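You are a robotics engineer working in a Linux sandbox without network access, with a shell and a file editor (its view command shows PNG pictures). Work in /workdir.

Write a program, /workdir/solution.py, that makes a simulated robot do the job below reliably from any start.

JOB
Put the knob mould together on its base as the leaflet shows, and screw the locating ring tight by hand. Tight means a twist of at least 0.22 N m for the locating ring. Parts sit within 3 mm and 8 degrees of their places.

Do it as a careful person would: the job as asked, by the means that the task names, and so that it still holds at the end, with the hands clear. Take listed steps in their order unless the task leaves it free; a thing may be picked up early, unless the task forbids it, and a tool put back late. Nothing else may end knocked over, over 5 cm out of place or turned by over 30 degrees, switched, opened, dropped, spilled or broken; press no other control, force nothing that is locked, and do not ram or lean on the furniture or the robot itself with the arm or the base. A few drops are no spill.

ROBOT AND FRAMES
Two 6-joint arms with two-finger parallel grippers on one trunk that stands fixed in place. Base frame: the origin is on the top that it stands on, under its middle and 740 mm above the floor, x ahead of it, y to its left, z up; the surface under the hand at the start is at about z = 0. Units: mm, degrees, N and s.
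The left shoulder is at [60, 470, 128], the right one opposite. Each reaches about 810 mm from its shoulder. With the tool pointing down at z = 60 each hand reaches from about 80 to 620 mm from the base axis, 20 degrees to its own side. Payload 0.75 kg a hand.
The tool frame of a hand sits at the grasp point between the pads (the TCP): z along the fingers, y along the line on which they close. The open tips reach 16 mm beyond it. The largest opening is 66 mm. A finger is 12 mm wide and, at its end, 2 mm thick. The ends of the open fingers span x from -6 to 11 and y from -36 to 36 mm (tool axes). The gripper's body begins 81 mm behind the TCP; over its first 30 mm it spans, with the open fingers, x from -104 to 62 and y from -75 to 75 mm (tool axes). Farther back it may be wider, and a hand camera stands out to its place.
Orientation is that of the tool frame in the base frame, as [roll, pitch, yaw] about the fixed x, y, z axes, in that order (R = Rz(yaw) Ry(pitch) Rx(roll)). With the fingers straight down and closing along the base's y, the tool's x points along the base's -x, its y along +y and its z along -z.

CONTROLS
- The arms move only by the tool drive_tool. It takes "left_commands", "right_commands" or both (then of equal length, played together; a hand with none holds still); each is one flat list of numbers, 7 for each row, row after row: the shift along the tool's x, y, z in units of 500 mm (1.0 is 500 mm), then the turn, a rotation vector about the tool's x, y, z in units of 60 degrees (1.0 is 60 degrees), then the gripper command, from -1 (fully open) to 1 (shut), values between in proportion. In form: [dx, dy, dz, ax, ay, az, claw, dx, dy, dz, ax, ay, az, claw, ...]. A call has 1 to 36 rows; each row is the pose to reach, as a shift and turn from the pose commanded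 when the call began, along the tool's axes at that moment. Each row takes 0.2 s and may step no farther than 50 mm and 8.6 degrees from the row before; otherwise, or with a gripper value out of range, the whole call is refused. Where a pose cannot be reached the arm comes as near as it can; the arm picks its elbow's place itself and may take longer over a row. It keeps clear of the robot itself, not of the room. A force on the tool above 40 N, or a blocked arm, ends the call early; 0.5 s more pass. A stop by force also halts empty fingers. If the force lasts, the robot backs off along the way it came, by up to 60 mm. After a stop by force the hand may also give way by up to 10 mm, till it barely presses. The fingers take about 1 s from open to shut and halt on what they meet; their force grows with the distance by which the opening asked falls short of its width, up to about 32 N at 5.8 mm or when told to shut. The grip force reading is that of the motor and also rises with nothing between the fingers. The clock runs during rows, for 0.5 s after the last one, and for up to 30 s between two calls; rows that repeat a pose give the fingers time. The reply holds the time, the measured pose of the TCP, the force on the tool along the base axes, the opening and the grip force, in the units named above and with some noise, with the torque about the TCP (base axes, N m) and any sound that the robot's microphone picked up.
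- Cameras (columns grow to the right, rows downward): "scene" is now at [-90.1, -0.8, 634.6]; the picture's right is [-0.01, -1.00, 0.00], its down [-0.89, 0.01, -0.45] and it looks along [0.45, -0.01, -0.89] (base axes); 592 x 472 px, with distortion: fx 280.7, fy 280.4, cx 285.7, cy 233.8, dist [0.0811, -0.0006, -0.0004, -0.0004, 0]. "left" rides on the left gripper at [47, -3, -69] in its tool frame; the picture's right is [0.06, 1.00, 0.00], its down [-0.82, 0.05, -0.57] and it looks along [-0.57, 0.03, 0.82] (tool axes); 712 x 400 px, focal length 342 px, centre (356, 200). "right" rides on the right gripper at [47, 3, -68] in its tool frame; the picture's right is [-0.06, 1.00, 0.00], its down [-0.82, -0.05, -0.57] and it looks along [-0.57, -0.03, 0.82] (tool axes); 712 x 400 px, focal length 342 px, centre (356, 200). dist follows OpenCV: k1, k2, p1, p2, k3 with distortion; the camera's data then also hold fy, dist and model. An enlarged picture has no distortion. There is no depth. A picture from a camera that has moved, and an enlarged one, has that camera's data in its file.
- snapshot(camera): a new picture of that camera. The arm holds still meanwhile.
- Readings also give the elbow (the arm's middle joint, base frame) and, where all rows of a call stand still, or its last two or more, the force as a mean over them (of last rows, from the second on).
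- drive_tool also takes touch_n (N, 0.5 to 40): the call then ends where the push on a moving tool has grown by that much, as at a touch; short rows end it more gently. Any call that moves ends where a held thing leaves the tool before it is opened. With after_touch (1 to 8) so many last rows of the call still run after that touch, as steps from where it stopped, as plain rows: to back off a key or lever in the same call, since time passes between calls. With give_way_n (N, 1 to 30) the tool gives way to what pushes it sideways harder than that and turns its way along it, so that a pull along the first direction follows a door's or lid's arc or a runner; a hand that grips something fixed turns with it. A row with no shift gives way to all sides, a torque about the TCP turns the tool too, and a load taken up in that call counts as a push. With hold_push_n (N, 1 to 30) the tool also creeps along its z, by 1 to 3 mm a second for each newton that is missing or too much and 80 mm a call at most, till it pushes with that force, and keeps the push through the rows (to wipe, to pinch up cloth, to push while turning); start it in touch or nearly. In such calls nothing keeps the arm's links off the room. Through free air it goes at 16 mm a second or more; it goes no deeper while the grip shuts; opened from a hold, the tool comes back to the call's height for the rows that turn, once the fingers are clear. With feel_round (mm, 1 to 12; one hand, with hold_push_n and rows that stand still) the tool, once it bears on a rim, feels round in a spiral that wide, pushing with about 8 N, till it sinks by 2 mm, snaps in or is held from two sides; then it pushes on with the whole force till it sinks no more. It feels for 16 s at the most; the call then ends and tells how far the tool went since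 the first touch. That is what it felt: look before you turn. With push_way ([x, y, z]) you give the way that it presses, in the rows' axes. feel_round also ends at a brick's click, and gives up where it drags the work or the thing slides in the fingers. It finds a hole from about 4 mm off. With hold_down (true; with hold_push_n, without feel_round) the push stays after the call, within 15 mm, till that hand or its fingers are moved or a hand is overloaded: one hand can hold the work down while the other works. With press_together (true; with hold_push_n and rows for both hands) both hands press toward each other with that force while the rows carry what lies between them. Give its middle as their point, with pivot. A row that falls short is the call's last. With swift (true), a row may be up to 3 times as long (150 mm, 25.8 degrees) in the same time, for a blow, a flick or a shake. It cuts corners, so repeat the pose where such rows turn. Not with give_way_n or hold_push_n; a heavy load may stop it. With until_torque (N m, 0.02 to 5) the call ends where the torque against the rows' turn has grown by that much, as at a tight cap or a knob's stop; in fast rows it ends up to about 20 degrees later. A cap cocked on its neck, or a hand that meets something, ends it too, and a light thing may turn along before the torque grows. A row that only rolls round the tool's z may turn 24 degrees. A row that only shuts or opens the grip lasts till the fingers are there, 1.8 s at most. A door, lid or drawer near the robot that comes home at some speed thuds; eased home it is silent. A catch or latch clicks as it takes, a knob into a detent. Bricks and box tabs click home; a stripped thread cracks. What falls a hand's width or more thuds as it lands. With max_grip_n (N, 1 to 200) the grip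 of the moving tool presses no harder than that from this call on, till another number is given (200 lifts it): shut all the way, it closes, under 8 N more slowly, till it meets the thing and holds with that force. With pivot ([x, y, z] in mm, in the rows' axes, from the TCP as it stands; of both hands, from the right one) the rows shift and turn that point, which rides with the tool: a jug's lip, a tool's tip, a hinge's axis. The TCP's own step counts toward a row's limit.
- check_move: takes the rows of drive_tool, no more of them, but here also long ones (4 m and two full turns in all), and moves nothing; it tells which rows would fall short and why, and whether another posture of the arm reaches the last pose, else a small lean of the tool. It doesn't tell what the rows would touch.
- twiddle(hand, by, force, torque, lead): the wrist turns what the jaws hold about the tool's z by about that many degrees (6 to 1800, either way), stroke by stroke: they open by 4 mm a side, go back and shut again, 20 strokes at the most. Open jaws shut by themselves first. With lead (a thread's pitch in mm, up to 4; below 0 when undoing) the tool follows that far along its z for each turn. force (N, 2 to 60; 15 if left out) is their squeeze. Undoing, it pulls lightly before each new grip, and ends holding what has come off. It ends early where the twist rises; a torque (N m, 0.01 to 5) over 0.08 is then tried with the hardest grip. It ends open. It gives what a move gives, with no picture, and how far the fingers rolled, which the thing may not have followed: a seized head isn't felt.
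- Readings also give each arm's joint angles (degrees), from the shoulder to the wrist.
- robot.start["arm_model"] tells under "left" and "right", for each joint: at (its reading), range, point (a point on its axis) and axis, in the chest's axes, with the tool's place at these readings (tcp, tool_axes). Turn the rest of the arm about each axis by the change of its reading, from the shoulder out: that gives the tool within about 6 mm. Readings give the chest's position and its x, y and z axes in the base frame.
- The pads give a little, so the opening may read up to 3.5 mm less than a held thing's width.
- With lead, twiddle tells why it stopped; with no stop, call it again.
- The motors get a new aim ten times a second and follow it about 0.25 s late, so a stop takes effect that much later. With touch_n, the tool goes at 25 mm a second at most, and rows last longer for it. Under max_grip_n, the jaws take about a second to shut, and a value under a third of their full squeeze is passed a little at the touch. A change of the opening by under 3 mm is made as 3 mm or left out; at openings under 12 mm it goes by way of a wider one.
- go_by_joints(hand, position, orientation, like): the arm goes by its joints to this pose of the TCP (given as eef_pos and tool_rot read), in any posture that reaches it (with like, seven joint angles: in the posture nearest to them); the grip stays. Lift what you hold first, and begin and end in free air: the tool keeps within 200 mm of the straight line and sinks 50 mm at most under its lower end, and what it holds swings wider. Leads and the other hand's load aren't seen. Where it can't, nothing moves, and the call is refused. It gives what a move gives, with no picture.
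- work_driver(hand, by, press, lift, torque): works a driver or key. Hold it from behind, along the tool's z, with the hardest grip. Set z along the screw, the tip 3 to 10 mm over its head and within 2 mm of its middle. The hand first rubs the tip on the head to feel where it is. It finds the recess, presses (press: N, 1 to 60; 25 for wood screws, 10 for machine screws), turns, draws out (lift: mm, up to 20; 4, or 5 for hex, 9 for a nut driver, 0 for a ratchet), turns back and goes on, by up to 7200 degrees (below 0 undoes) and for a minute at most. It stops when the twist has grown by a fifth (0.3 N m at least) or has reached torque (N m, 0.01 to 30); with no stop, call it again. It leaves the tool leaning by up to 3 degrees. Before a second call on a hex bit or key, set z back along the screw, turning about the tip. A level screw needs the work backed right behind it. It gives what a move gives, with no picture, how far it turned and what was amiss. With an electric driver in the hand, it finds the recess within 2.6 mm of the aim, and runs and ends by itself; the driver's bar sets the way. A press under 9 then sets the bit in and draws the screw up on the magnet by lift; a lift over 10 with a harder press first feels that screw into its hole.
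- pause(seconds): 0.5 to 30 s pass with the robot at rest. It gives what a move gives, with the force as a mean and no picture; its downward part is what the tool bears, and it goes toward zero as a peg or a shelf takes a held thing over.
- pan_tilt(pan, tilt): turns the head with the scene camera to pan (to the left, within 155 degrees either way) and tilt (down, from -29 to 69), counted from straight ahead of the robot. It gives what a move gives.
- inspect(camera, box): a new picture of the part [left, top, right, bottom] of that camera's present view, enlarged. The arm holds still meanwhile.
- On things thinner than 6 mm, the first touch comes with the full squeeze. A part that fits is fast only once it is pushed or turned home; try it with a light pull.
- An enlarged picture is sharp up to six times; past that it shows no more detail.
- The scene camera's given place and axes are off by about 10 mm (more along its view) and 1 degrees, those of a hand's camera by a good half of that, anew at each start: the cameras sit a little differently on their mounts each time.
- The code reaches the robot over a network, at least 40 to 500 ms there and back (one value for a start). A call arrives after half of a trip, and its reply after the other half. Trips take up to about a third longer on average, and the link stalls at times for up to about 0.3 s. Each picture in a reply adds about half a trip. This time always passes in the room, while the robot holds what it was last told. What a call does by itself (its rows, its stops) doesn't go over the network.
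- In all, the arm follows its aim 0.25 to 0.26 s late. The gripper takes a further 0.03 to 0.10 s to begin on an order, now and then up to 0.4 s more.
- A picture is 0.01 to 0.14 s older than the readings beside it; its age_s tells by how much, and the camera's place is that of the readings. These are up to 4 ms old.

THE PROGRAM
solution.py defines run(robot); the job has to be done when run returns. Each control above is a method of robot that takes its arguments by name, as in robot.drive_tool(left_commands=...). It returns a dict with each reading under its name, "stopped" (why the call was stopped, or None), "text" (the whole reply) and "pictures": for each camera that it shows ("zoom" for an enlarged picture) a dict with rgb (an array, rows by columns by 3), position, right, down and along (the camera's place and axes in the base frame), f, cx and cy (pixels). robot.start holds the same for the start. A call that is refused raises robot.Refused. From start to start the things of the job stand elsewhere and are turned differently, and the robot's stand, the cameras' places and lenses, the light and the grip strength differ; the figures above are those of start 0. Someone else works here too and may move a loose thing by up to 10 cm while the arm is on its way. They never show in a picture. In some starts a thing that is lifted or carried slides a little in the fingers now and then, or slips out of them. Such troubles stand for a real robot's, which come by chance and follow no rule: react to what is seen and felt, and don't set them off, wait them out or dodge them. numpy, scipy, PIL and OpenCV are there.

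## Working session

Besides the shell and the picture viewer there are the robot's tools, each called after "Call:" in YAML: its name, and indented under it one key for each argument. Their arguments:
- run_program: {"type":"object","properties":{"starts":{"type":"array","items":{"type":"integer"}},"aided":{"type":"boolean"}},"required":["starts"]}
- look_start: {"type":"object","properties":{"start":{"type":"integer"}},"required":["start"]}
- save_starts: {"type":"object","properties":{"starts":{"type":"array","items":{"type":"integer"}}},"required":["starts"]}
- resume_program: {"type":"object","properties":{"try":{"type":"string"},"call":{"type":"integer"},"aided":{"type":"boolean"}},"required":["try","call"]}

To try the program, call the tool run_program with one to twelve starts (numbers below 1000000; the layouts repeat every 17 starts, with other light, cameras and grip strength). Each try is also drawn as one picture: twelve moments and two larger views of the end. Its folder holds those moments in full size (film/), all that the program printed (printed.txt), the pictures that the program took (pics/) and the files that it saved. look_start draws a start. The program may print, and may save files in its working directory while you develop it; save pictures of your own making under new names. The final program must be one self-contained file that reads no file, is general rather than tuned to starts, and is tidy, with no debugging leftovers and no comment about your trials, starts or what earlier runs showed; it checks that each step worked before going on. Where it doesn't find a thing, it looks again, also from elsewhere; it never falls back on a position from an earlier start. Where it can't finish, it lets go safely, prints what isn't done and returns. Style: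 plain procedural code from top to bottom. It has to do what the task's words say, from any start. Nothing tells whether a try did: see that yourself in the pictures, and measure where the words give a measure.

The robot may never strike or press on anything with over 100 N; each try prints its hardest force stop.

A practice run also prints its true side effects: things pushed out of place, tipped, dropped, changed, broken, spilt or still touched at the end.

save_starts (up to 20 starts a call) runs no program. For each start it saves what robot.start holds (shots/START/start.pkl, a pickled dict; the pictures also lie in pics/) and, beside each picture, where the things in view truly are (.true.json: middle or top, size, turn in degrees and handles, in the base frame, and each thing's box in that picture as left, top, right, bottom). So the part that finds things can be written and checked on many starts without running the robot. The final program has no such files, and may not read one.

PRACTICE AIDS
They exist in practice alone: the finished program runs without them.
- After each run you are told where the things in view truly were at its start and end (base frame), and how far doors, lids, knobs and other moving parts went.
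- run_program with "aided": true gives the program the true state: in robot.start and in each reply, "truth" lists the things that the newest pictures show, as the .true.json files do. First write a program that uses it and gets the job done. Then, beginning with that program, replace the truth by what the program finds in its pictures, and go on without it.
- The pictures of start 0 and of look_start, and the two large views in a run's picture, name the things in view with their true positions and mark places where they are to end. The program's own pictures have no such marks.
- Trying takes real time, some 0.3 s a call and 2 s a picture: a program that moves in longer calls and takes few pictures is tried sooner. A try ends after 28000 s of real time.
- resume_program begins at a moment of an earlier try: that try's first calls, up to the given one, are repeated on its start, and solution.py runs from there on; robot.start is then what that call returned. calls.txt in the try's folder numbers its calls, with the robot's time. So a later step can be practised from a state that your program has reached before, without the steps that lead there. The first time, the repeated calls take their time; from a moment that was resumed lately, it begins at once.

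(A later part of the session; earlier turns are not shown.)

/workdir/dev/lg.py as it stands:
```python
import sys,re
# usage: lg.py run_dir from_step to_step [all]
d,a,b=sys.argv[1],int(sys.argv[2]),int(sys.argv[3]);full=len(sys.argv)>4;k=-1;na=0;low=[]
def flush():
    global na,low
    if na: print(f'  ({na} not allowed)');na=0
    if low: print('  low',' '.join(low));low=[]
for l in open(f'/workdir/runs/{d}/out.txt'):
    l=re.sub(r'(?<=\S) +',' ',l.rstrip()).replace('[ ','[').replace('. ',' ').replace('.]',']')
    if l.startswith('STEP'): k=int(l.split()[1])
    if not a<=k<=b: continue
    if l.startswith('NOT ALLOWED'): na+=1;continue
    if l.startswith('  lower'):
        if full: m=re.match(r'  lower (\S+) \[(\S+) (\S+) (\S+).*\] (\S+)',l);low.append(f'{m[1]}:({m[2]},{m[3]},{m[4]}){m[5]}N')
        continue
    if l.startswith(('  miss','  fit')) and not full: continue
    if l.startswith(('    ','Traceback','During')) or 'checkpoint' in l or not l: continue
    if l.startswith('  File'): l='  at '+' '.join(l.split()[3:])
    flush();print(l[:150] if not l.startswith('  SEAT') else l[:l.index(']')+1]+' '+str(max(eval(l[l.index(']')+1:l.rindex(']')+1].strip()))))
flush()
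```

Call:
run_program:
  starts: [34,35,36,37,39,40,43,46,48,49]

```text
start 34: the program ran to its end; ended at 1679 s after 1186 calls; force stops 0; side effects: none; picture: runs/026_start34/film.png
truly, at the start (base frame, mm): ejector plate middle [193.0, 216.0, 7.0], turned 9.0 degrees; core plate middle [106.0, 329.0, 9.0], turned -161.0 degrees; cavity plate middle [382.0, 236.0, 14.0], turned -90.0 degrees; ejector pin middle [305.0, -155.0, 34.0], turned -90.0 degrees; guide pillar middle [305.0, -305.0, 37.0], turned -90.0 degrees; return spring middle [385.0, -171.0, 10.0], turned 83.0 degrees; core insert middle [233.0, 149.0, 10.0], turned -77.0 degrees; ejector pin middle [305.0, -205.0, 34.0], turned -90.0 degrees; guide pillar middle [305.0, -355.0, 37.0], turned -90.0 degrees; return spring middle [245.0, -460.0, 10.0], turned -128.0 degrees; core insert middle [323.0, -69.0, 10.0], turned -75.0 degrees; sprue bush middle [138.0, -226.0, 18.0], turned -146.0 degrees; locating ring middle [384.0, -82.0, 10.0], turned -32.0 degrees; mould base middle [240.0, 10.0, 24.0], turned -90.0 degrees; mould leaflet middle [553.0, -38.0, 133.0], turned -98.0 degrees
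truly, at the end (base frame, mm): ejector plate middle [240.0, 10.0, 21.0], turned -90.0 degrees; core plate middle [240.0, 10.0, 57.0], turned -90.0 degrees; cavity plate middle [240.0, 11.0, 80.0], turned -91.0 degrees; guide pillar middle [240.0, -54.0, 59.0], turned -63.0 degrees; sprue bush middle [240.0, 11.0, 85.0], turned -146.0 degrees; locating ring middle [240.0, 11.0, 96.0], turned -29.0 degrees; red test plug middle [222.0, 636.0, 6.0], turned 0.0 degrees; brown test plug middle [270.0, 636.0, 6.0], turned 0.0 degrees; blue test plug middle [174.0, 636.0, 6.0], turned 0.0 degrees; yellow test plug middle [318.0, 636.0, 6.0], turned 0.0 degrees

start 35: the program ran to its end; ended at 2041 s after 1305 calls; force stops 2, the hardest at 40 N; side effects: none; picture: runs/026_start35/film.png
truly, at the start (base frame, mm): ejector plate middle [152.0, 332.0, 7.0], turned 35.0 degrees; core plate middle [304.0, 333.0, 9.0], turned -87.0 degrees; cavity plate middle [408.0, 360.0, 14.0], turned -88.0 degrees; ejector pin middle [355.0, -55.0, 34.0], turned -90.0 degrees; guide pillar middle [355.0, -205.0, 37.0], turned -90.0 degrees; core insert middle [477.0, -143.0, 10.0], turned 118.0 degrees; ejector pin middle [355.0, -105.0, 34.0], turned -90.0 degrees; guide pillar middle [355.0, -255.0, 37.0], turned -90.0 degrees; return spring middle [296.0, -63.0, 10.0], turned 111.0 degrees; core insert middle [414.0, -351.0, 10.0], turned 152.0 degrees; sprue bush middle [375.0, 220.0, 18.0], turned 151.0 degrees; mould base middle [290.0, 110.0, 24.0], turned -90.0 degrees; mould leaflet middle [605.0, 179.0, 133.0], turned -93.0 degrees
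truly, at the end (base frame, mm): ejector plate middle [290.0, 110.0, 21.0], turned 89.0 degrees; core plate middle [290.0, 110.0, 57.0], turned -90.0 degrees; cavity plate middle [290.0, 110.0, 80.0], turned -91.0 degrees; guide pillar middle [291.0, 174.0, 59.0], turned 153.0 degrees; guide pillar middle [290.0, 46.0, 59.0], turned -58.0 degrees; sprue bush middle [290.0, 110.0, 85.0], turned 165.0 degrees; locating ring middle [290.0, 110.0, 96.0], turned -139.0 degrees; mould base middle [290.0, 110.0, 24.0], turned -90.0 degrees; wide nozzle middle [350.0, -780.0, 251.0], turned -90.0 degrees

start 36: the program ran to its end; ended at 1879 s after 1351 calls; force stops 0; side effects: none; picture: runs/026_start36/film.png
truly, at the start (base frame, mm): core plate middle [170.0, 291.0, 9.0], turned 87.0 degrees; cavity plate middle [311.0, 178.0, 14.0], turned 76.0 degrees; ejector pin middle [255.0, -105.0, 34.0], turned -90.0 degrees; core insert middle [430.0, -279.0, 10.0], turned -44.0 degrees; sprue bush middle [339.0, -132.0, 18.0], turned -104.0 degrees; mould base middle [190.0, 60.0, 24.0], turned -90.0 degrees; mould leaflet middle [507.0, 45.0, 133.0], turned -96.0 degrees; hot end leaflet middle [538.0, -560.0, 133.0], turned -90.0 degrees
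truly, at the end (base frame, mm): ejector plate middle [190.0, 60.0, 21.0], turned -91.0 degrees; core plate middle [190.0, 61.0, 57.0], turned 90.0 degrees; cavity plate middle [190.0, 61.0, 80.0], turned 89.0 degrees; guide pillar middle [190.0, -3.0, 59.0], turned -62.0 degrees; sprue bush middle [190.0, 61.0, 85.0], turned -60.0 degrees; locating ring middle [190.0, 61.0, 96.0], turned -74.0 degrees; mould base middle [190.0, 60.0, 24.0], turned -90.0 degrees; hot end leaflet middle [538.0, -560.0, 133.0], turned -90.0 degrees

start 37: the program ran to its end; ended at 836 s after 1250 calls; force stops 0; side effects: none; picture: runs/026_start37/film.png
truly, at the start (base frame, mm): ejector plate middle [131.0, 330.0, 7.0], turned -150.0 degrees; core plate middle [315.0, 268.0, 9.0], turned -57.0 degrees; cavity plate middle [393.0, 70.0, 14.0], turned 94.0 degrees; ejector pin middle [355.0, -105.0, 34.0], turned -90.0 degrees; guide pillar middle [355.0, -255.0, 37.0], turned -90.0 degrees; return spring middle [440.0, -148.0, 10.0], turned 148.0 degrees; core insert middle [153.0, -118.0, 10.0], turned 100.0 degrees; ejector pin middle [355.0, -155.0, 34.0], turned -90.0 degrees; guide pillar middle [355.0, -305.0, 37.0], turned -90.0 degrees; return spring middle [247.0, -243.0, 10.0], turned 40.0 degrees; core insert middle [262.0, -80.0, 10.0], turned 39.0 degrees; sprue bush middle [533.0, -236.0, 18.0], turned 60.0 degrees; locating ring middle [247.0, -391.0, 10.0], turned 52.0 degrees; mould base middle [290.0, 60.0, 24.0], turned -90.0 degrees; mould leaflet middle [567.0, 143.0, 133.0], turned -98.0 degrees
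truly, at the end (base frame, mm): ejector plate middle [131.0, 330.0, 7.0], turned -150.0 degrees; core plate middle [315.0, 268.0, 9.0], turned -57.0 degrees; cavity plate middle [393.0, 70.0, 14.0], turned 94.0 degrees; ejector pin middle [355.0, -105.0, 34.0], turned -90.0 degrees; guide pillar middle [355.0, -255.0, 37.0], turned -90.0 degrees; return spring middle [440.0, -148.0, 10.0], turned 148.0 degrees; core insert middle [153.0, -118.0, 10.0], turned 100.0 degrees; ejector pin middle [355.0, -155.0, 34.0], turned -90.0 degrees; guide pillar middle [355.0, -305.0, 37.0], turned -90.0 degrees; return spring middle [247.0, -243.0, 10.0], turned 40.0 degrees; core insert middle [262.0, -80.0, 10.0], turned 39.0 degrees; sprue bush middle [533.0, -236.0, 18.0], turned 60.0 degrees; locating ring middle [247.0, -391.0, 10.0], turned 52.0 degrees; mould base middle [290.0, 60.0, 24.0], turned -90.0 degrees; blue test plug middle [224.0, 686.0, 6.0], turned 0.0 degrees

start 39: the program ran to its end; ended at 1576 s after 1181 calls; force stops 1, the hardest at 40 N; side effects: none; picture: runs/026_start39/film.png
truly, at the start (base frame, mm): ejector plate middle [127.0, 301.0, 7.0], turned 96.0 degrees; core plate middle [232.0, 324.0, 9.0], turned -105.0 degrees; cavity plate middle [361.0, 326.0, 14.0], turned -110.0 degrees; core insert middle [345.0, 38.0, 10.0], turned 174.0 degrees; mould base middle [240.0, 110.0, 24.0], turned -90.0 degrees; mould leaflet middle [544.0, 13.0, 133.0], turned -86.0 degrees; hot end leaflet middle [588.0, -510.0, 133.0], turned -90.0 degrees
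truly, at the end (base frame, mm): ejector plate middle [240.0, 110.0, 21.0], turned 90.0 degrees; core plate middle [240.0, 110.0, 57.0], turned -90.0 degrees; cavity plate middle [240.0, 111.0, 80.0], turned -91.0 degrees; guide pillar middle [240.0, 174.0, 59.0], turned 76.0 degrees; guide pillar middle [240.0, 46.0, 59.0], turned -58.0 degrees; sprue bush middle [240.0, 111.0, 85.0], turned 79.0 degrees; locating ring middle [240.0, 111.0, 96.0], turned 121.0 degrees; mould base middle [240.0, 110.0, 24.0], turned -90.0 degrees; wide nozzle middle [300.0, -780.0, 251.0], turned -90.0 degrees; hot end leaflet middle [588.0, -510.0, 133.0], turned -90.0 degrees; flanged outlet tube middle [300.0, -780.0, 191.0], turned -90.0 degrees; screw-on guard middle [300.0, -780.0, 160.0], turned -90.0 degrees

start 40: the program ran to its end; ended at 1547 s after 1154 calls; force stops 0; side effects: none; picture: runs/026_start40/film.png
truly, at the start (base frame, mm): core plate middle [238.0, 602.0, 9.0], turned -19.0 degrees; cavity plate middle [474.0, 580.0, 14.0], turned 84.0 degrees; ejector pin middle [355.0, 95.0, 34.0], turned -90.0 degrees; guide pillar middle [355.0, -55.0, 37.0], turned -90.0 degrees; return spring middle [439.0, 274.0, 10.0], turned -71.0 degrees; core insert middle [319.0, -148.0, 10.0], turned 61.0 degrees; ejector pin middle [355.0, 45.0, 34.0], turned -90.0 degrees; core insert middle [291.0, 130.0, 10.0], turned -88.0 degrees; sprue bush middle [466.0, -21.0, 18.0], turned 33.0 degrees; locating ring middle [447.0, 117.0, 10.0], turned 43.0 degrees; mould base middle [290.0, 260.0, 24.0], turned -90.0 degrees; mould leaflet middle [605.0, 255.0, 133.0], turned -87.0 degrees
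truly, at the end (base frame, mm): ejector plate middle [290.0, 260.0, 21.0], turned -90.0 degrees; core plate middle [238.0, 602.0, 9.0], turned -19.0 degrees; cavity plate middle [474.0, 580.0, 14.0], turned 84.0 degrees; ejector pin middle [355.0, 95.0, 34.0], turned -90.0 degrees; core insert middle [319.0, -148.0, 10.0], turned 61.0 degrees; guide pillar middle [355.0, -105.0, 37.0], turned -90.0 degrees; core insert middle [291.0, 130.0, 10.0], turned -88.0 degrees; sprue bush middle [466.0, -21.0, 18.0], turned 33.0 degrees; wide nozzle middle [350.0, -630.0, 251.0], turned -90.0 degrees; mould base middle [290.0, 260.0, 24.0], turned -90.0 degrees; screw-on guard middle [350.0, -630.0, 160.0], turned -90.0 degrees; stripped gun body middle [350.0, -565.0, 75.0], turned -90.0 degrees; mould leaflet middle [605.0, 255.0, 133.0], turned -87.0 degrees

start 43: the program ran to its end; ended at 373 s after 264 calls; force stops 4, the hardest at 40 N; side effects: km ejector is still touched; picture: runs/026_start43/film.png
truly, at the start (base frame, mm): ejector plate middle [149.0, 294.0, 7.0], turned -134.0 degrees; core plate middle [255.0, 270.0, 9.0], turned 89.0 degrees; cavity plate middle [482.0, 292.0, 14.0], turned -160.0 degrees; ejector pin middle [355.0, -205.0, 34.0], turned -90.0 degrees; guide pillar middle [355.0, -355.0, 37.0], turned -90.0 degrees; return spring middle [509.0, -363.0, 10.0], turned 175.0 degrees; core insert middle [160.0, -38.0, 10.0], turned 171.0 degrees; ejector pin middle [355.0, -255.0, 34.0], turned -90.0 degrees; guide pillar middle [355.0, -405.0, 37.0], turned -90.0 degrees; core insert middle [352.0, -482.0, 10.0], turned -30.0 degrees; sprue bush middle [194.0, -338.0, 18.0], turned -84.0 degrees; locating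 ring middle [404.0, -292.0, 10.0], turned 139.0 degrees; mould base middle [290.0, -40.0, 24.0], turned -90.0 degrees; mould leaflet middle [595.0, -32.0, 133.0], turned -91.0 degrees
truly, at the end (base frame, mm): ejector plate middle [271.0, -1.0, 55.0], turned 89.0 degrees; core plate middle [255.0, 270.0, 9.0], turned 89.0 degrees; cavity plate middle [482.0, 292.0, 14.0], turned -160.0 degrees; ejector pin middle [355.0, -205.0, 34.0], turned -90.0 degrees; guide pillar middle [355.0, -355.0, 37.0], turned -90.0 degrees; core insert middle [160.0, -38.0, 10.0], turned 171.0 degrees; ejector pin middle [355.0, -255.0, 34.0], turned -90.0 degrees; guide pillar middle [355.0, -405.0, 37.0], turned -90.0 degrees; core insert middle [352.0, -482.0, 10.0], turned -30.0 degrees; sprue bush middle [194.0, -338.0, 18.0], turned -84.0 degrees; locating ring middle [404.0, -292.0, 10.0], turned 139.0 degrees; mould base middle [289.0, -37.0, 24.0], turned -90.0 degrees; mould leaflet middle [595.0, -32.0, 133.0], turned -91.0 degrees

start 46: the program ran to its end; ended at 1564 s after 1181 calls; force stops 1, the hardest at 43 N; side effects: none; picture: runs/026_start46/film.png
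truly, at the start (base frame, mm): core plate middle [327.0, 398.0, 9.0], turned -92.0 degrees; cavity plate middle [458.0, 481.0, 14.0], turned -170.0 degrees; ejector pin middle [355.0, -5.0, 34.0], turned -90.0 degrees; guide pillar middle [355.0, -155.0, 37.0], turned -90.0 degrees; ejector pin middle [355.0, -55.0, 34.0], turned -90.0 degrees; guide pillar middle [355.0, -205.0, 37.0], turned -90.0 degrees; sprue bush middle [370.0, 36.0, 18.0], turned -155.0 degrees; locating ring middle [470.0, -242.0, 10.0], turned 64.0 degrees; mould base middle [290.0, 160.0, 24.0], turned -90.0 degrees; mould leaflet middle [547.0, 102.0, 133.0], turned -81.0 degrees
truly, at the end (base frame, mm): ejector plate middle [290.0, 160.0, 21.0], turned -91.0 degrees; core plate middle [290.0, 160.0, 57.0], turned -90.0 degrees; cavity plate middle [290.0, 161.0, 80.0], turned 89.0 degrees; guide pillar middle [290.0, 224.0, 59.0], turned 167.0 degrees; guide pillar middle [290.0, 96.0, 59.0], turned -60.0 degrees; sprue bush middle [290.0, 161.0, 85.0], turned -109.0 degrees; locating ring middle [290.0, 161.0, 96.0], turned 38.0 degrees; mould base middle [290.0, 160.0, 24.0], turned -90.0 degrees; wide nozzle middle [350.0, -730.0, 251.0], turned -90.0 degrees; screw-on guard middle [350.0, -730.0, 160.0], turned -90.0 degrees; stripped gun body middle [350.0, -665.0, 75.0], turned -90.0 degrees

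start 48: the program ran to its end; ended at 1668 s after 1211 calls; force stops 1, the hardest at 40 N; side effects: none; picture: runs/026_start48/film.png
truly, at the start (base frame, mm): core plate middle [315.0, 304.0, 9.0], turned 40.0 degrees; ejector pin middle [355.0, -105.0, 34.0], turned -90.0 degrees; guide pillar middle [355.0, -255.0, 37.0], turned -90.0 degrees; return spring middle [282.0, -88.0, 10.0], turned -6.0 degrees; ejector pin middle [355.0, -155.0, 34.0], turned -90.0 degrees; guide pillar middle [355.0, -305.0, 37.0], turned -90.0 degrees; return spring middle [465.0, -235.0, 10.0], turned -31.0 degrees; core insert middle [396.0, 86.0, 10.0], turned 11.0 degrees; sprue bush middle [267.0, -124.0, 18.0], turned -11.0 degrees; mould base middle [290.0, 60.0, 24.0], turned -90.0 degrees; mould leaflet middle [534.0, 73.0, 133.0], turned -92.0 degrees
truly, at the end (base frame, mm): ejector plate middle [290.0, 60.0, 21.0], turned -90.0 degrees; core plate middle [290.0, 60.0, 57.0], turned -91.0 degrees; cavity plate middle [290.0, 60.0, 80.0], turned -91.0 degrees; guide pillar middle [289.0, -4.0, 59.0], turned -56.0 degrees; guide pillar middle [291.0, 124.0, 59.0], turned -44.0 degrees; sprue bush middle [290.0, 60.0, 85.0], turned 1.0 degrees; locating ring middle [290.0, 60.0, 96.0], turned 103.0 degrees; mould base middle [290.0, 60.0, 24.0], turned -90.0 degrees

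start 49: the program ran to its end; ended at 1714 s after 1262 calls; force stops 0; side effects: none; picture: runs/026_start49/film.png
truly, at the start (base frame, mm): ejector plate middle [149.0, 308.0, 7.0], turned -10.0 degrees; core plate middle [289.0, 330.0, 9.0], turned -68.0 degrees; cavity plate middle [479.0, 406.0, 14.0], turned 177.0 degrees; ejector pin middle [305.0, -55.0, 34.0], turned -90.0 degrees; guide pillar middle [305.0, -205.0, 37.0], turned -90.0 degrees; core insert middle [341.0, 130.0, 10.0], turned 145.0 degrees; ejector pin middle [305.0, -105.0, 34.0], turned -90.0 degrees; guide pillar middle [305.0, -255.0, 37.0], turned -90.0 degrees; mould base middle [240.0, 110.0, 24.0], turned -90.0 degrees; mould leaflet middle [531.0, 136.0, 133.0], turned -100.0 degrees
truly, at the end (base frame, mm): ejector plate middle [240.0, 110.0, 21.0], turned -90.0 degrees; core plate middle [289.0, 330.0, 9.0], turned -68.0 degrees; cavity plate middle [479.0, 406.0, 14.0], turned 177.0 degrees; guide pillar middle [240.0, 174.0, 59.0], turned 150.0 degrees; return spring middle [241.0, 84.0, 38.0], turned -159.0 degrees; core insert middle [341.0, 130.0, 10.0], turned 145.0 degrees; ejector pin middle [240.0, 83.0, 46.0], turned -61.0 degrees; guide pillar middle [139.0, -43.0, 6.0], turned 15.0 degrees; return spring middle [241.0, 136.0, 38.0], turned 159.0 degrees; core insert middle [191.0, -290.0, 10.0], turned -55.0 degrees; sprue bush middle [204.0, -214.0, 18.0], turned 67.0 degrees; locating ring middle [226.0, -41.0, 10.0], turned 104.0 degrees; mould base middle [240.0, 110.0, 24.0], turned -90.0 degrees; wide nozzle middle [300.0, -780.0, 251.0], turned -90.0 degrees; mould leaflet middle [531.0, 136.0, 133.0], turned -100.0 degrees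; hot end leaflet middle [588.0, -510.0, 133.0], turned -90.0 degrees
```

```bash
cd /workdir
for s in 34 35 36 39 46 48; do echo "== $s"; grep -h "Trying\|Clearing\|NIP\|DONE\|FAILED\|MOULD\|>>" runs/026_start$s/out.txt | cut -c1-170; done; python dev/lg.py 026_start34 0 13 | cut -c1-130
```

```text
== 34
Trying again: the spring is not where it was.
  MOULD [ 0.4  1.1 -0.6  0.4 -0.5 -0. ]
   >> stopped in row 14 (left hand): the torque grew by the amount asked; the commanded pose is now the measured one
  NIP 0.4 [0.0, 0.18, 0.31, 0.37, 0.38, 0.38, 0.32, 0.2, 0.41, 0.4] 40.8
DONE
== 35
Trying again: the ejector plate is not where it was.
  MOULD [ 0.2  0.9 -0.2  0.  -0.1  0. ]
   >> stopped in row 2 (left hand): the force on the tool passed its limit at 40 N (the readings are from after the stop); the commanded pose is now the measured one
Trying again: the left arm was stopped (stopped in row 2 (left hand): the force on the tool passed its limit at 40 N (the readings are from after the stop); the commanded
  MOULD [ 1.1  1.5  0.2 -0.1 -0.3  0.3]
   >> stopped in row 3 (left hand): the force on the tool passed its limit at 40 N (the readings are from after the stop); the commanded pose is now the measured one
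   >> stopped in row 15 (left hand): the torque grew by the amount asked; the commanded pose is now the measured one
  NIP 0.37 [0.0, 0.19, 0.45, 0.53] 40.8
DONE
== 36
Trying again: the spring is not where it was.
  MOULD [ 0.9 -1.6 -3.  -0.3 -0.1  0. ]
Trying again: the spring does not go in.
  MOULD [ 1.4  0.1 -1.1  0.5 -0.  -0.2]
   >> stopped in row 13 (left hand): the torque grew by the amount asked; the commanded pose is now the measured one
  NIP 0.42000000000000004 [0.0, 0.25, 0.14, 0.16, 0.3, 0.39, 0.49, 0.48] 40.6
DONE
== 39
   >> stopped in row 3 (left hand): the force on the tool passed its limit at 40 N (the readings are from after the stop); the commanded pose is now the measured one
   >> stopped in row 15 (left hand): the torque grew by the amount asked; the commanded pose is now the measured one
  NIP 0.4 [0.0, 0.19, 0.2, 0.3, 0.32, 0.44, 0.52] 40.7
DONE
== 46
Trying again: the ejector plate does not go in.
  MOULD [ 0.2  1.5  0.6 -0.2 -0.2 -0. ]
   >> stopped in row 3 (left hand): the force on the tool passed its limit at 43 N (the readings are from after the stop); the commanded pose is now the measured one
   >> stopped in row 16 (left hand): the torque grew by the amount asked; the commanded pose is now the measured one
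  NIP 0.38 [0.0, 0.28, 0.15, 0.23, 0.37, 0.39, 0.47] 40.9
DONE
== 48
Trying again: the ejector plate is not where it was.
  MOULD [-0.3  1.   0.4  0.2 -0.1 -0.1]
   >> stopped in row 3 (left hand): the force on the tool passed its limit at 40 N (the readings are from after the stop); the commanded pose is now the measured one
   >> stopped in row 15 (left hand): the torque grew by the amount asked; the commanded pose is now the measured one
  NIP 0.39 [0.0, 0.13, 0.2, 0.23, 0.28, 0.37, 0.38, 0.37, 0.3, 0.25, 0.18, 0.13] 40.9
  NIP 0.37000000000000005 [0.0, 0.23, 0.37, 0.42, 0.52] 40.9
DONE
STEP 0 ejector plate 309 fit 15
PLAN ejector plate left 1.0 [190 216 0] [235 9 14] [-70 -78 123 15 44 -90] [-68 -51 77 -5 54 25]
  SEAT ejector plate [-0.07 0.36 -0.05 0.13 -0.03 -0.03] 0.91
STEP 1 ejector pin 382 fit 20
PLAN ejector pin right 0.4 [300 -157 5] [235 36 16] [51 -73 111 4 33 -12] [68 -51 74 10 49 -27]
  SEAT ejector pin [0.46 -0 0.23 -1.29 -0.14 -0 ] 0.93
STEP 2 ejector pin 451 fit 25
PLAN ejector pin right 0.6 [300 -206 5] [235 -18 16] [48 -75 111 -2 44 5] [67 -54 78 5 57 -25]
  SEAT ejector pin [-0.09 0.04 0.23 -0.51 -0.86 0 ] 0.83
STEP 3 spring 516 fit 30
PLAN spring right 0.7 [382 -171 -0] [235 36 28] [46 -63 103 -11 31 24] [70 -51 76 2 45 -6]
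Trying again: the spring is not where it was.
  MOULD [0.4 1.1 -0.6 0.4 -0.5 -0 ]
   dumped 1 [381.52 -170.56 -0.29]
PLAN spring right 0.9 [345 -135 -1] [235 36 28] [53 -58 92 -9 48 43] [71 -45 64 1 61 -4]
  SEAT spring [0.25 -0.3 -0.52 0.18 -0.31 0 ] 0.79
STEP 4 spring 649 fit 42
PLAN spring right 1.0 [239 -460 0] [235 -18 28] [-8 -96 141 14 47 -107] [67 -54 79 5 56 -25]
  SEAT spring [0.56 0.23 -0.68 -0.33 0.14 0 ] 0.78
STEP 5 guide pillar 732 fit 47
PLAN guide pillar right 0.2 [299 -356 6] [235 73 26] [25 -98 136 3 32 -7] [72 -46 62 1 54 -4]
  SEAT guide pillar [0 0.27 0.66 -0.19 -0.24 -0 ] 0.86
STEP 6 guide pillar 807 fit 52
PLAN guide pillar right 0.2 [299 -306 6] [235 -55 26] [36 -93 131 -5 31 11] [69 -67 96 -4 42 12]
  SEAT guide pillar [-0.1 -0.36 0.41 0.84 -0.6 -0 ] 0.91
STEP 7 core plate 878 fit 57
  (48 not allowed)
PLAN core plate left 2.5 [104 330 1] [104 280 1] [-125 -73 130 24 69 19] [-120 -68 122 27 71 24]
PLAN core plate left 0.7 [104 280 1] [235 9 48] [-67 -93 139 -14 45 103] [-68 -54 75 -4 60 24]
  SEAT core plate [-0.18 -0.76 0.59 -0.12 -0.03 -0.02] 0.95
STEP 8 core insert 1013 fit 65
PLAN core insert left 0.7 [229 148 1] [235 36 56] [-63 -76 119 3 26 -6] [-67 -65 91 -4 44 11]
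  SEAT core insert [0.05 -0.13 4.05 -0.55 0.23 0 ] 0.97
PRESS left 0.2 [-68 -53 68 -0 75 7]
  SEAT core insert [0.05 0.72 0.85 -0.59 -0.21 -0 ] 0.95
STEP 9 core insert 1132 fit 71
PLAN core insert right 1.0 [318 -70 1] [235 -18 56] [52 -57 90 18 42 -49] [68 -62 87 3 46 -9]
  SEAT core insert [0.35 -0.23 3.37 0.17 -0.24 0 ] 0.94
PRESS right 0.3 [69 -50 63 0 77 -6]
  SEAT core insert [0.22 -0.05 -0.1 -0.06 0 0 ] 0.96
STEP 10 cavity plate 1243 fit 77
PLAN cavity plate left 0.7 [377 234 2] [235 9 66] [-33 -64 101 -11 47 64] [-68 -55 73 -4 63 24]
  SEAT cavity plate [-0.16 -0.91 0.61 -0.17 -0.57 -0.09] 0.96
STEP 11 sprue bush 1317 fit 83
PLAN sprue bush right 0.5 [134 -228 1] [235 9 67] [73 -98 139 1 29 -3] [69 -60 77 2 53 -7]
  SEAT sprue bush [-0.12 0.16 14.03 -2.28 0.42 0 ] 0.87
PRESS left 0.3 [-69 -49 55 -0 85 6]
  SEAT sprue bush [-0.1 0.35 -0.05 -0.11 -0.25 0 ] 0.94
STEP 12 locating ring 1445 fit 89
PLAN locating ring right 0.6 [379 -82 0] [235 9 86] [49 -54 87 5 38 -15] [69 -59 78 2 52 -7]
  SEAT locating ring [0.4 -0.99 4.29 -0.05 -0.43 -0 ] 0.9
STEP 13 locating ring 1503 fit 94
  RUN 0.08 126 0.08 5 40.8
  RUN 0.08 126 0.08 4 40.5
  RUN 0.09 126 0.09 5 40.5
  RUN 0.12 126 0.12 14 40.5
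   >> stopped in row 14 (left hand): the torque grew by the amount asked; the commanded pose is now the measured one
  RUN None -34 -0.23 0 40.5
  NIP 0.4 [0.0, 0.18, 0.31, 0.37, 0.38, 0.38, 0.32, 0.2, 0.41, 0.4] 40.8
  SEAT locating ring [0.28 -0.35 -0.14 0.15 0.25 -0 ] 0.94
DONE
cpu 107 mem 257
```

```bash
cd /workdir; echo == 37; python dev/lg.py 026_start37 0 0 | head -14; grep -h "NOT ALLOWED" runs/026_start37/out.txt | head -70 | tail -45 | cut -c1-210 | sed 's/left hand would fall short://; s/row [0-9, ]*(/(/' | tr -s ' '; echo == 43; python dev/lg.py 026_start43 0 1 all | cut -c1-330
```

```text
== 37
STEP 0 ejector plate 294 fit 15
  (97 not allowed)
Trying again: no way to bring the ejector plate to its seat.
  MOULD [0.1 0.7 0.3 0.2 -0.1 0 ]
  (97 not allowed)
Trying again: no way to bring the ejector plate to its seat.
  MOULD [0.7 0.9 0.2 0.2 -0.1 0.1]
  (97 not allowed)
Trying again: no way to bring the ejector plate to its seat.
  MOULD [0.6 0.9 0.2 0.2 -0.1 0.1]
  (97 not allowed)
Trying again: no way to bring the ejector plate to its seat.
  MOULD [0.4 1 0.2 0.2 -0.2 0.1]
  (97 not allowed)
NOT ALLOWED [ -81. -97. 143. 13. 49. -120.] (row 29: the arm would meet the robot's body; short by 3.0 mm and 0.0 degrees; no clear posture r
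NOT ALLOWED [ -92. -92. 140. 21. 54. -136.] (row 34: the arm would meet the robot's body; short by 4.0 mm and 0.0 degrees; no clear posture reaches the last pose
NOT ALLOWED [-55. -97. 143. -14. 46. 105.] (row 30: the arm would meet the robot's body; short by 5.0 mm and 0.0 degrees; no clear posture reaches the
NOT ALLOWED [-67. -97. 142. 0. 45. 83.] (row 32: the arm would meet the robot's body; short by 6.0 mm and 0.0 degrees; no clear posture reaches the last po
NOT ALLOWED [-87. -99. 144. 12. 50. 54.] (row 24: the arm would meet the robot's body; short by 9.0 mm and 0.0 degrees; no c
NOT ALLOWED [ -84. -100. 145. 12. 50. 57.] (row 24: the arm would meet the robot's body; short by 11.0 mm and 0.0 degree
NOT ALLOWED [-95. -94. 143. 20. 55. 41.] (row 24: the arm would meet the robot's body; short by 11.0 mm and 0.0 degrees; no 
NOT ALLOWED [-97. -93. 142. 20. 55. 39.] (row 24: the arm would meet the robot's body; short by 8.0 mm and 0.0 degrees; no c
NOT ALLOWED [ -71. -103. 147. 0. 46. 79.] (row 23: the arm would meet the robot's body; short by 7.0 mm and 0.0 deg
NOT ALLOWED [ -39. -101. 146. -12. 49. -61.] (row 22: the arm would meet the robot's body; short by 8.0 mm and 0.0
NOT ALLOWED [ -75. -102. 146. 0. 46. 75.] (row 24: the arm would meet the robot's body; short by 9.0 mm and 0.0 degrees
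NOT ALLOWED [ -35. -100. 145. -12. 50. -57.] (row 22: the arm would meet the robot's body; short by 7.0 mm and 0.0
NOT ALLOWED [-25. -94. 142. -20. 55. -41.] (row 23: the arm would meet the robot's body; short by 12.0 mm and 0.0 degrees;
NOT ALLOWED [ -52. -104. 147. 0. 47. -83.] (row 22: the arm would meet the robot's body; short by 13.0 mm and 0.
NOT ALLOWED [ -48. -103. 147. 0. 46. -79.] (row 22: the arm would meet the robot's body; short by 13.0 mm and 0.
NOT ALLOWED [-28. -95. 144. -21. 54. -44.] (row 22: the arm would meet the robot's body; short by 6.0 mm and 0.0 degre
NOT ALLOWED [ -54. -104. 147. 0. 47. 96.] (row 22: the arm would meet the robot's body; short by 13.0 mm and 0.
NOT ALLOWED [ -69. -103. 147. 0. 47. -100.] (row 23: the arm would meet the robot's body; short by 7.0 mm and 0.0 deg
NOT ALLOWED [-103. -86. 140. 25. 60. 30.] (row 24: the arm would meet the robot's body; short by 8.0 mm and 0.0 degrees
NOT ALLOWED [ -57. -103. 147. -13. 47. 102.] (row 23: the arm would meet the robot's body; short by 8.0 mm and 0.0 deg
NOT ALLOWED [-105. -85. 138. 24. 61. 29.] (row 24: the arm would meet the robot's body; short by 5.0 mm and 0.0 degrees
NOT ALLOWED [ -68. -103. 147. 14. 48. 72.] (row 22: the arm would meet the robot's body; short by 14.0 mm and 0.
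NOT ALLOWED [ -40. -101. 146. -12. 50. 118.] (row 22: the arm would meet the robot's body; short by 8.0 mm and 0.0
NOT ALLOWED [ -83. -100. 145. 12. 50. -121.] (row 24: the arm would meet the robot's body; short by 12.0 mm and 0.0 degree
NOT ALLOWED [ -67. -103. 147. 14. 48. -106.] (row 22: the arm would meet the robot's body; short by 14.0 mm and 0.
NOT ALLOWED [-17. -86. 140. -25. 60. -30.] (row 23: the arm would meet the robot's body; short by 8.0 mm and 0.0 degrees; 
NOT ALLOWED [ -50. -103. 147. 0. 46. 100.] (row 22: the arm would meet the robot's body; short by 13.0 mm and 0.
NOT ALLOWED [ -55. -103. 147. -13. 47. -76.] (row 23: the arm would meet the robot's body; short by 8.0 mm and 0.0 deg
NOT ALLOWED [ -86. -99. 144. 12. 50. -124.] (row 24: the arm would meet the robot's body; short by 9.0 mm and 0.0 degrees
NOT ALLOWED [ -73. -103. 146. 0. 46. -104.] (row 24: the arm would meet the robot's body; short by 10.0 mm and 0.0 degree
NOT ALLOWED [ -61. -103. 147. -13. 47. 98.] (row 24: the arm would meet the robot's body; short by 12.0 mm and 0.0 degree
NOT ALLOWED [-19. -88. 141. -26. 60. -32.] (row 23: the arm would meet the robot's body; short by 13.0 mm and 0.0 degrees;
NOT ALLOWED [ -63. -103. 147. 14. 47. -102.] (row 21: the arm would meet the robot's body; short by 4.0 mm and
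NOT ALLOWED [ -37. -100. 145. -12. 50. 121.] (row 22: the arm would meet the robot's body; short by 7.0 mm and 0.0
NOT ALLOWED [ -64. -103. 147. 14. 47. 76.] (row 22: the arm would meet the robot's body; short by 14.0 mm and 0.
NOT ALLOWED [ -59. -103. 147. -14. 47. -80.] (row 24: the arm would meet the robot's body; short by 14.0 mm and 0.0 degree
NOT ALLOWED [-81. -98. 146. 24. 52. 52.] (row 22: the arm would meet the robot's body; short by 13.0 mm and 0.0 degr
NOT ALLOWED [-42. -99. 147. -24. 51. -55.] (row 23: the arm would meet the robot's body; short by 11.0 mm and 0.0 degrees;
NOT ALLOWED [ -93. -95. 143. 21. 55. -137.] (row 24: the arm would meet the robot's body; short by 11.0 mm and 0.0 degree
NOT ALLOWED [ -96. -94. 142. 20. 56. -140.] (row 24: the arm would meet the robot's body; short by 8.0 mm and 0.0 degrees
NOT ALLOWED [-26. -95. 143. -20. 55. 137.] (row 23: the arm would meet the robot's body; short by 13.0 mm and 0.0 degrees;
NOT ALLOWED [-78. -99. 147. 25. 51. 55.] (row 22: the arm would meet the robot's body; short by 14.0 mm and 0.0 degr
NOT ALLOWED [-29. -96. 144. -21. 55. 135.] (row 22: the arm would meet the robot's body; short by 5.0 mm and 0.0 degre
NOT ALLOWED [-92. -91. 145. 31. 57. 37.] (row 22: the arm would meet the robot's body; short by 11.0 mm and 0.0 degr
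NOT ALLOWED [ -45. -100. 147. -25. 50. -58.] (row 23: the arm would meet the robot's body; short by 6.0 mm and 0.0 deg
== 43
STEP 0 ejector plate 257 fit 15
PLAN ejector plate left 1.3 [147 294 1] [289 -41 14] [-73 -90 136 12 49 -127] [-64 -38 55 -5 65 27]
  miss [0.69 -0.22 8.83 -0.12 -0.11 0.08] in hand [4.1 0 21.2] [-10.2 0.1]
  miss [-0.13 -0.15 -0.57 0.29 -0.11 -0.07] in hand [4.1 0 21.2] [-10.2 0.1]
  low 13:(1.2,-1,21.1)14N 3:(1.2,-1,21.2)1N 6:(0.2,1.2,19.1)5N 6:(0.2,1.2,19.1)8N 10:(0.2,1.1,19)8N
  miss [0.27 -2.15 7.7 -15.54 -0.16 0.63] in hand [1.7 0 21 ] [5.1 0 ]
   >> stopped in row 4 (left hand): the force on the tool passed its limit at 40 N (the readings are from after the stop); the commanded pose is now t
Trying again: the left arm was stopped (stopped in row 4 (left hand): the force on the tool passed its limit at 40 N (the readings are from after the 
   >> stopped in row 5 (left hand): the force on the tool passed its limit at 40 N (the readings are from after the stop); the commanded pose is now t
Clearing the hands again: the left arm was stopped (stopped in row 5 (left hand): the force on the tool passed its limit at 40 N (the readings are fro
   >> stopped in row 4 (left hand): the force on the tool passed its limit at 40 N (the readings are from after the stop); the commanded pose is now t
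Clearing the hands again: the left arm was stopped (stopped in row 4 (left hand): the force on the tool passed its limit at 40 N (the readings are fro
   >> stopped in row 6 (left hand): the force on the tool passed its limit at 40 N (the readings are from after the stop); the commanded pose is now t
Clearing the hands again: the left arm was stopped (stopped in row 6 (left hand): the force on the tool passed its limit at 40 N (the readings are fro
  at 1941, in run
  at 1893, in do_step
<run_path>.Trouble: the ejector plate could not be fitted
FAILED the ejector plate could not be fitted
cpu 39 mem 248
```

```bash
cd /workdir; echo == 40; python dev/lg.py 026_start40 0 13 | cut -c1-150 | head -50; echo == 49;  python dev/lg.py 026_start49 5 13 all | cut -c1-200 | head -40
```

```text
== 40
STEP 0 ejector plate 293 fit 19
PLAN ejector plate left 0.9 [163 256 -0] [292 263 14] [-67 -91 137 5 34 -19] [-37 -78 119 -12 44 61]
Trying again: the ejector plate does not go in.
  MOULD [0.9 -0.2 -1.8 -0.7 -0.5 -0.4]
PLAN ejector plate left 1.2 [150 260 0] [292 263 14] [-67 -86 132 -0 44 23] [-42 -75 114 -0 51 47]
  SEAT ejector plate [0.36 0.49 -0.16 -0.13 -0.05 0.11] 0.86
STEP 1 ejector pin 555 fit 38
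Trying again: no ejector pin is to be seen.
  MOULD [0.8 -0.2 -1.9 -0.6 -0.5 -0.3]
Trying again: no ejector pin is to be seen.
  MOULD [1 -0.2 -1.9 -0.7 -0.5 -0.3]
Trying again: no ejector pin is to be seen.
  MOULD [1 -0.3 -2.4 -0.6 -0.6 -0.2]
Trying again: no ejector pin is to be seen.
  MOULD [1 -0.2 -2.1 -0.6 -0.5 -0.1]
Trying again: no ejector pin is to be seen.
  MOULD [0.6 -0 -2.2 -0.5 -0.5 -0.2]
Trying again: no ejector pin is to be seen.
  MOULD [1 -0.1 -2.2 -0.6 -0.5 -0.2]
Trying again: no ejector pin is to be seen.
  MOULD [1 -0.3 -2.3 -0.4 -0.5 -0.1]
Trying again: no ejector pin is to be seen.
  MOULD [1 0.1 -2.1 -0.4 -0.4 -0.1]
Trying again: no ejector pin is to be seen.
  MOULD [0.5 0.2 -1.6 -0.4 -0.3 -0.1]
Trying again: no ejector pin is to be seen.
  at 1941, in run
  at 1893, in do_step
<run_path>.Trouble: the ejector pin could not be fitted
FAILED the ejector pin could not be fitted
cpu 63 mem 240
== 49
STEP 5 guide pillar 612 fit 43
PLAN guide pillar right 2.3 [301 -205 6] [237 173 26] [35 -49 79 22 94 -149] [78 -36 51 -19 38 29]
  miss [2.25 2.43 7.72 0.5 -1.13 0.15] in hand [29.5 -0.5 44.6] [-36.9 0.8]
  miss [0.06 0.35 0.33 -0.17 0.21 -0.28] in hand [29.6 -0.5 44.5] [-36.9 0.8]
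  low -6:(-1.3,0.4,0.2)12N
  SEAT guide pillar [0.25 -1.2 -0.28 -0.31 -0.11 -0 ] 0.88
STEP 6 guide pillar 693 fit 48
PLAN guide pillar right 0.1 [301 -255 6] [237 45 26] [41 -87 125 2 31 -5] [70 -51 71 2 51 -5]
  fit050 guide pillar sup [0.37 0.74 0.7 0.17 0.22 0 0.92 0.85] n [39 29] x [0.2 -0.2 -0.6 0.3 -0 -0.1]
  fit051 guide pillar sup [0.42 0.74 0.71 0.17 0.22 0 0.93 0.85] n [49 28] x [0.1 -0.7 -0.2 -0.4 -0.1 0.1]
  fit052 guide pillar sup [0.32 0.72 0.64 0 0.38 0 0 0.81] n [42 25] x [1 0.1 -1.4 0.4 0.3 -0.2]
  fit053 guide pillar sup [0.45 0.7 0.64 0 0.35 0 0 0.79] n [47 32] x [0.9 1 -1.1 1.4 -0.4 -0.5]
  fit054 guide pillar sup [0.31 0.7 0.93 0 0.45 0 0 0.94] n [47 17] x [1.7 0.4 -1.6 0.9 -0.3 -0.3]
  fit055 guide pillar sup [0.33 0.69 0.92 0 0.44 0 0 0.96] n [47 20] x [1.1 0.2 -0.7 0.9 0.5 -0.4]
  fit056 guide pillar sup [0.32 0.56 0.74 0 0.28 0.48 0.62 0.77] n [42 17] x [0.4 -0.2 -0.7 0.2 -0.9 -0.1]
  fit057 guide pillar sup [0.34 0.57 0.76 0 0.25 0.48 0.62 0.77] n [46 17] x [0.1 -0.2 -0.2 0.2 -0.2 -0.1]
Trying again: the guide pillar does not go in.
  low -7:(1.6,0.4,-4.6)6N
  fit058 mould sup [0.68 0.68 0.49 0.59 0.92 0.58 0.71] n [277] x [0 -0 0 -0 0 0]
  fit059 mould sup [0.68 0.67 0.49 0.64 0.92 0.58 0.71] n [278] x [-0 -0 0 -0 0 -0]
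  fit060 mould sup [0.68 0.68 0.49 0.64 0.92 0.58 0.71] n [276] x [-0 0 0 -0 0 0]
  fit061 mould sup [0.67 0.68 0.49 0.64 0.92 0.58 0.71] n [272] x [0 -0 -0 -0 0 -0]
  fit062 mould sup [0.51 0.35 0.21 0.45 0.22 0.18 0.48] n [174] x [0 0.3 -0 0.8 -0.2 0.2]
  fit063 mould sup [0.69 0.91 0.45 0.52 0.74 0.63 0.84] n [291] x [-0 -0 0 -0 0 -0]
  MOULD [0.7 1.3 -1.5 0.6 -0.3 0.3]
PLAN guide pillar right 0.2 [130 -19 0] [237 45 26] [77 -63 95 14 41 -37] [70 -51 71 2 51 -5]
  fit064 guide pillar sup [0.08] n [14] x [-0.6 -1.9 -0.4 0.1 -1.2 0 ]
Trying again: the guide pillar is not where it was.
  fit065 mould sup [0.69 0.65 0.49 0.69 0.86 0.58 0.59] n [281] x [0 -0 -0 -0 0 -0]
  fit066 mould sup [0.67 0.67 0.49 0.69 0.89 0.58 0.59] n [273] x [-0 0 0 0 -0 0]
  fit067 mould sup [0.28 0.3 0.29 0.43 0.25 0.05 0.16] n [107] x [-0 0.1 0.2 0.2 -0 0 ]
  fit068 mould sup [0.67 0.65 0.49 0.69 0.89 0.63 0.65] n [274] x [0 -0 -0 -0 -0 0]
  fit069 mould sup [0.49 0.36 0.21 0.46 0.17 0.04 0.52] n [166] x [0.2 0 -0.7 0.5 -0.3 0.7]
  fit070 mould sup [0.7 0.9 0.53 0.45 0.74 0.58 0.85] n [310] x [-0 0 0 0 0 0]
  MOULD [0.4 0.8 -1.7 0.5 -0.2 0.3]
   dumped 1 [130.1 -18.98 0 ]
Trying again: no guide pillar is to be seen.
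  fit071 mould sup [0.69 0.64 0.55 0.54 0.86 0.58 0.65] n [279] x [-0 0 0 0 -0 0]
  fit072 mould sup [0.68 0.64 0.55 0.54 0.86 0.58 0.65] n [276] x [0 0 -0 0 -0 -0]
  fit073 mould sup [0.31 0.27 0.31 0.37 0.28 0.3 0.16] n [113] x [-0.7 1.1 1.8 0.9 -0.2 0.5]
```

```bash
cd /workdir; cat dev/mont.py; python - <<'E'
import cv2,numpy as np
ims=[cv2.imread(f'runs/026_start49/fit{n:03d}.jpg') for n in (50,52,55)]
cv2.imwrite('/tmp/a.jpg',np.vstack(ims))
E
python dev/lg.py 026_start40 -1 0 all | cut -c1-220 | head -50
```

```text
import cv2,numpy as np
def mont(ims,path,cols=2,labels=None,scale=1.0):
    h=max(i.shape[0] for i in ims);w=max(i.shape[1] for i in ims)
    rows=(len(ims)+cols-1)//cols
    W=np.zeros((rows*h,cols*w,3),np.uint8)
    for k,i in enumerate(ims):
        i=np.ascontiguousarray(i).copy()
        if labels: cv2.putText(i,str(labels[k]),(5,18),cv2.FONT_HERSHEY_SIMPLEX,0.55,(255,255,0),1,cv2.LINE_AA)
        W[k//cols*h:k//cols*h+i.shape[0],k%cols*w:k%cols*w+i.shape[1]]=i
    if scale!=1: W=cv2.resize(W,None,fx=scale,fy=scale,interpolation=cv2.INTER_AREA)
    cv2.imwrite(path,W[:,:,::-1])
  fit013 ejector pin sup [0.36] n [43] x [2 2.9 -0.5 0.5 -0.6 0 ]
  fit014 ejector pin sup [0.35] n [41] x [0 2.6 -0.5 0.6 -0.2 0 ]
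  fit015 ejector pin sup [0.32] n [38] x [2.7 2.3 0.1 0.5 -0.6 0 ]
  fit016 ejector pin sup [0.36] n [42] x [0.1 2.9 -0.3 0.6 -0.2 0 ]
  fit017 ejector pin sup [0.08] n [10] x [0.4 -1.7 -0.8 -0 -0.2 0 ]
  fit018 ejector pin sup [0.06] n [7] x [-0.1 -0 0 0 -0.1 0 ]
found 12
STEP 0 ejector plate 293 fit 19
PLAN ejector plate left 0.9 [163 256 -0] [292 263 14] [-67 -91 137 5 34 -19] [-37 -78 119 -12 44 61]
  miss [-1.7 -0.23 6.69 -0.01 0.13 -0.27] in hand [4.2 -0 21 ] [-9.9 -0 ]
  miss [0.68 0.04 -0.09 -0.29 0.39 -0.01] in hand [4.2 -0 21 ] [-9.9 0 ]
  miss [-0.29 0.1 -0.06 -0.27 0.54 -0.07] in hand [4.2 -0 21 ] [-9.9 0 ]
  low 14:(1.5,-0.3,20.6)20N 3:(0.1,1.6,19.4)-7N 3:(0.2,1.7,19.2)4N 6:(-0,1.9,18.3)8N 6:(-0.2,2,18.3)4N 10:(-0.2,2.1,18.2)10N
  miss [0.45 -2.24 7.88 -15.37 0.18 -0.47] in hand [1.7 -0 20.9] [5.4 -0.1]
  miss [0.14 -0.42 -0.03 -0.47 -0.01 -0.33] in hand [1.7 0 20.9] [5.5 -0.4]
  low 14:(2,-1.4,20.9)17N 3:(1.2,-0,20.7)-1N 6:(1.1,0.1,20.5)1N 10:(-0.1,1.7,18.6)2N 10:(-0.1,1.7,18.5)8N
  miss [-0.68 -2.26 8.6 -16.09 0.31 0.01] in hand [-0.9 -0 20 ] [21.1 -0 ]
  miss [0.64 -0.86 0.01 -0.53 0.25 -0.04] in hand [-0.9 -0 20.1] [21.3 0 ]
  miss [-0.23 0.27 0.84 -0.27 1.07 -0.01] in hand [-0.9 0 20.1] [21.2 -0.1]
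  low 15:(1,-0.5,21.2)15N 3:(-0.2,0.2,20.4)-6N 3:(-0.1,0.2,20.4)-3N 6:(-0.2,1.3,19.5)3N 6:(-0.3,1.4,19.4)5N 10:(-0.3,1.4,19.3)11N
  miss [-0.13 -3.99 8.39 -15.93 -0.22 0.06] in hand [-3.3 -0 18.5] [34.8 -0.2]
Trying again: the ejector plate does not go in.
  low -6:(-0.2,0.3,0.3)14N
  fit032 mould sup [0.66] n [332] x [-0 0 0 0 0 0]
  MOULD [0.9 -0.2 -1.8 -0.7 -0.5 -0.4]
PLAN ejector plate left 1.2 [150 260 0] [292 263 14] [-67 -86 132 -0 44 23] [-42 -75 114 -0 51 47]
  miss [-1.28 -0.75 7.95 0.21 0.14 -0.15] in hand [2.5 -0 18.5] [-0.1 -0.2]
  miss [-0.09 -0.44 -0.1 -0.39 0.34 0.34] in hand [2.5 0 18.5] [-0.1 -0.2]
  low -6:(-0.1,0.1,-0.2)22N
  SEAT ejector plate [0.36 0.49 -0.16 -0.13 -0.05 0.11] 0.86
```

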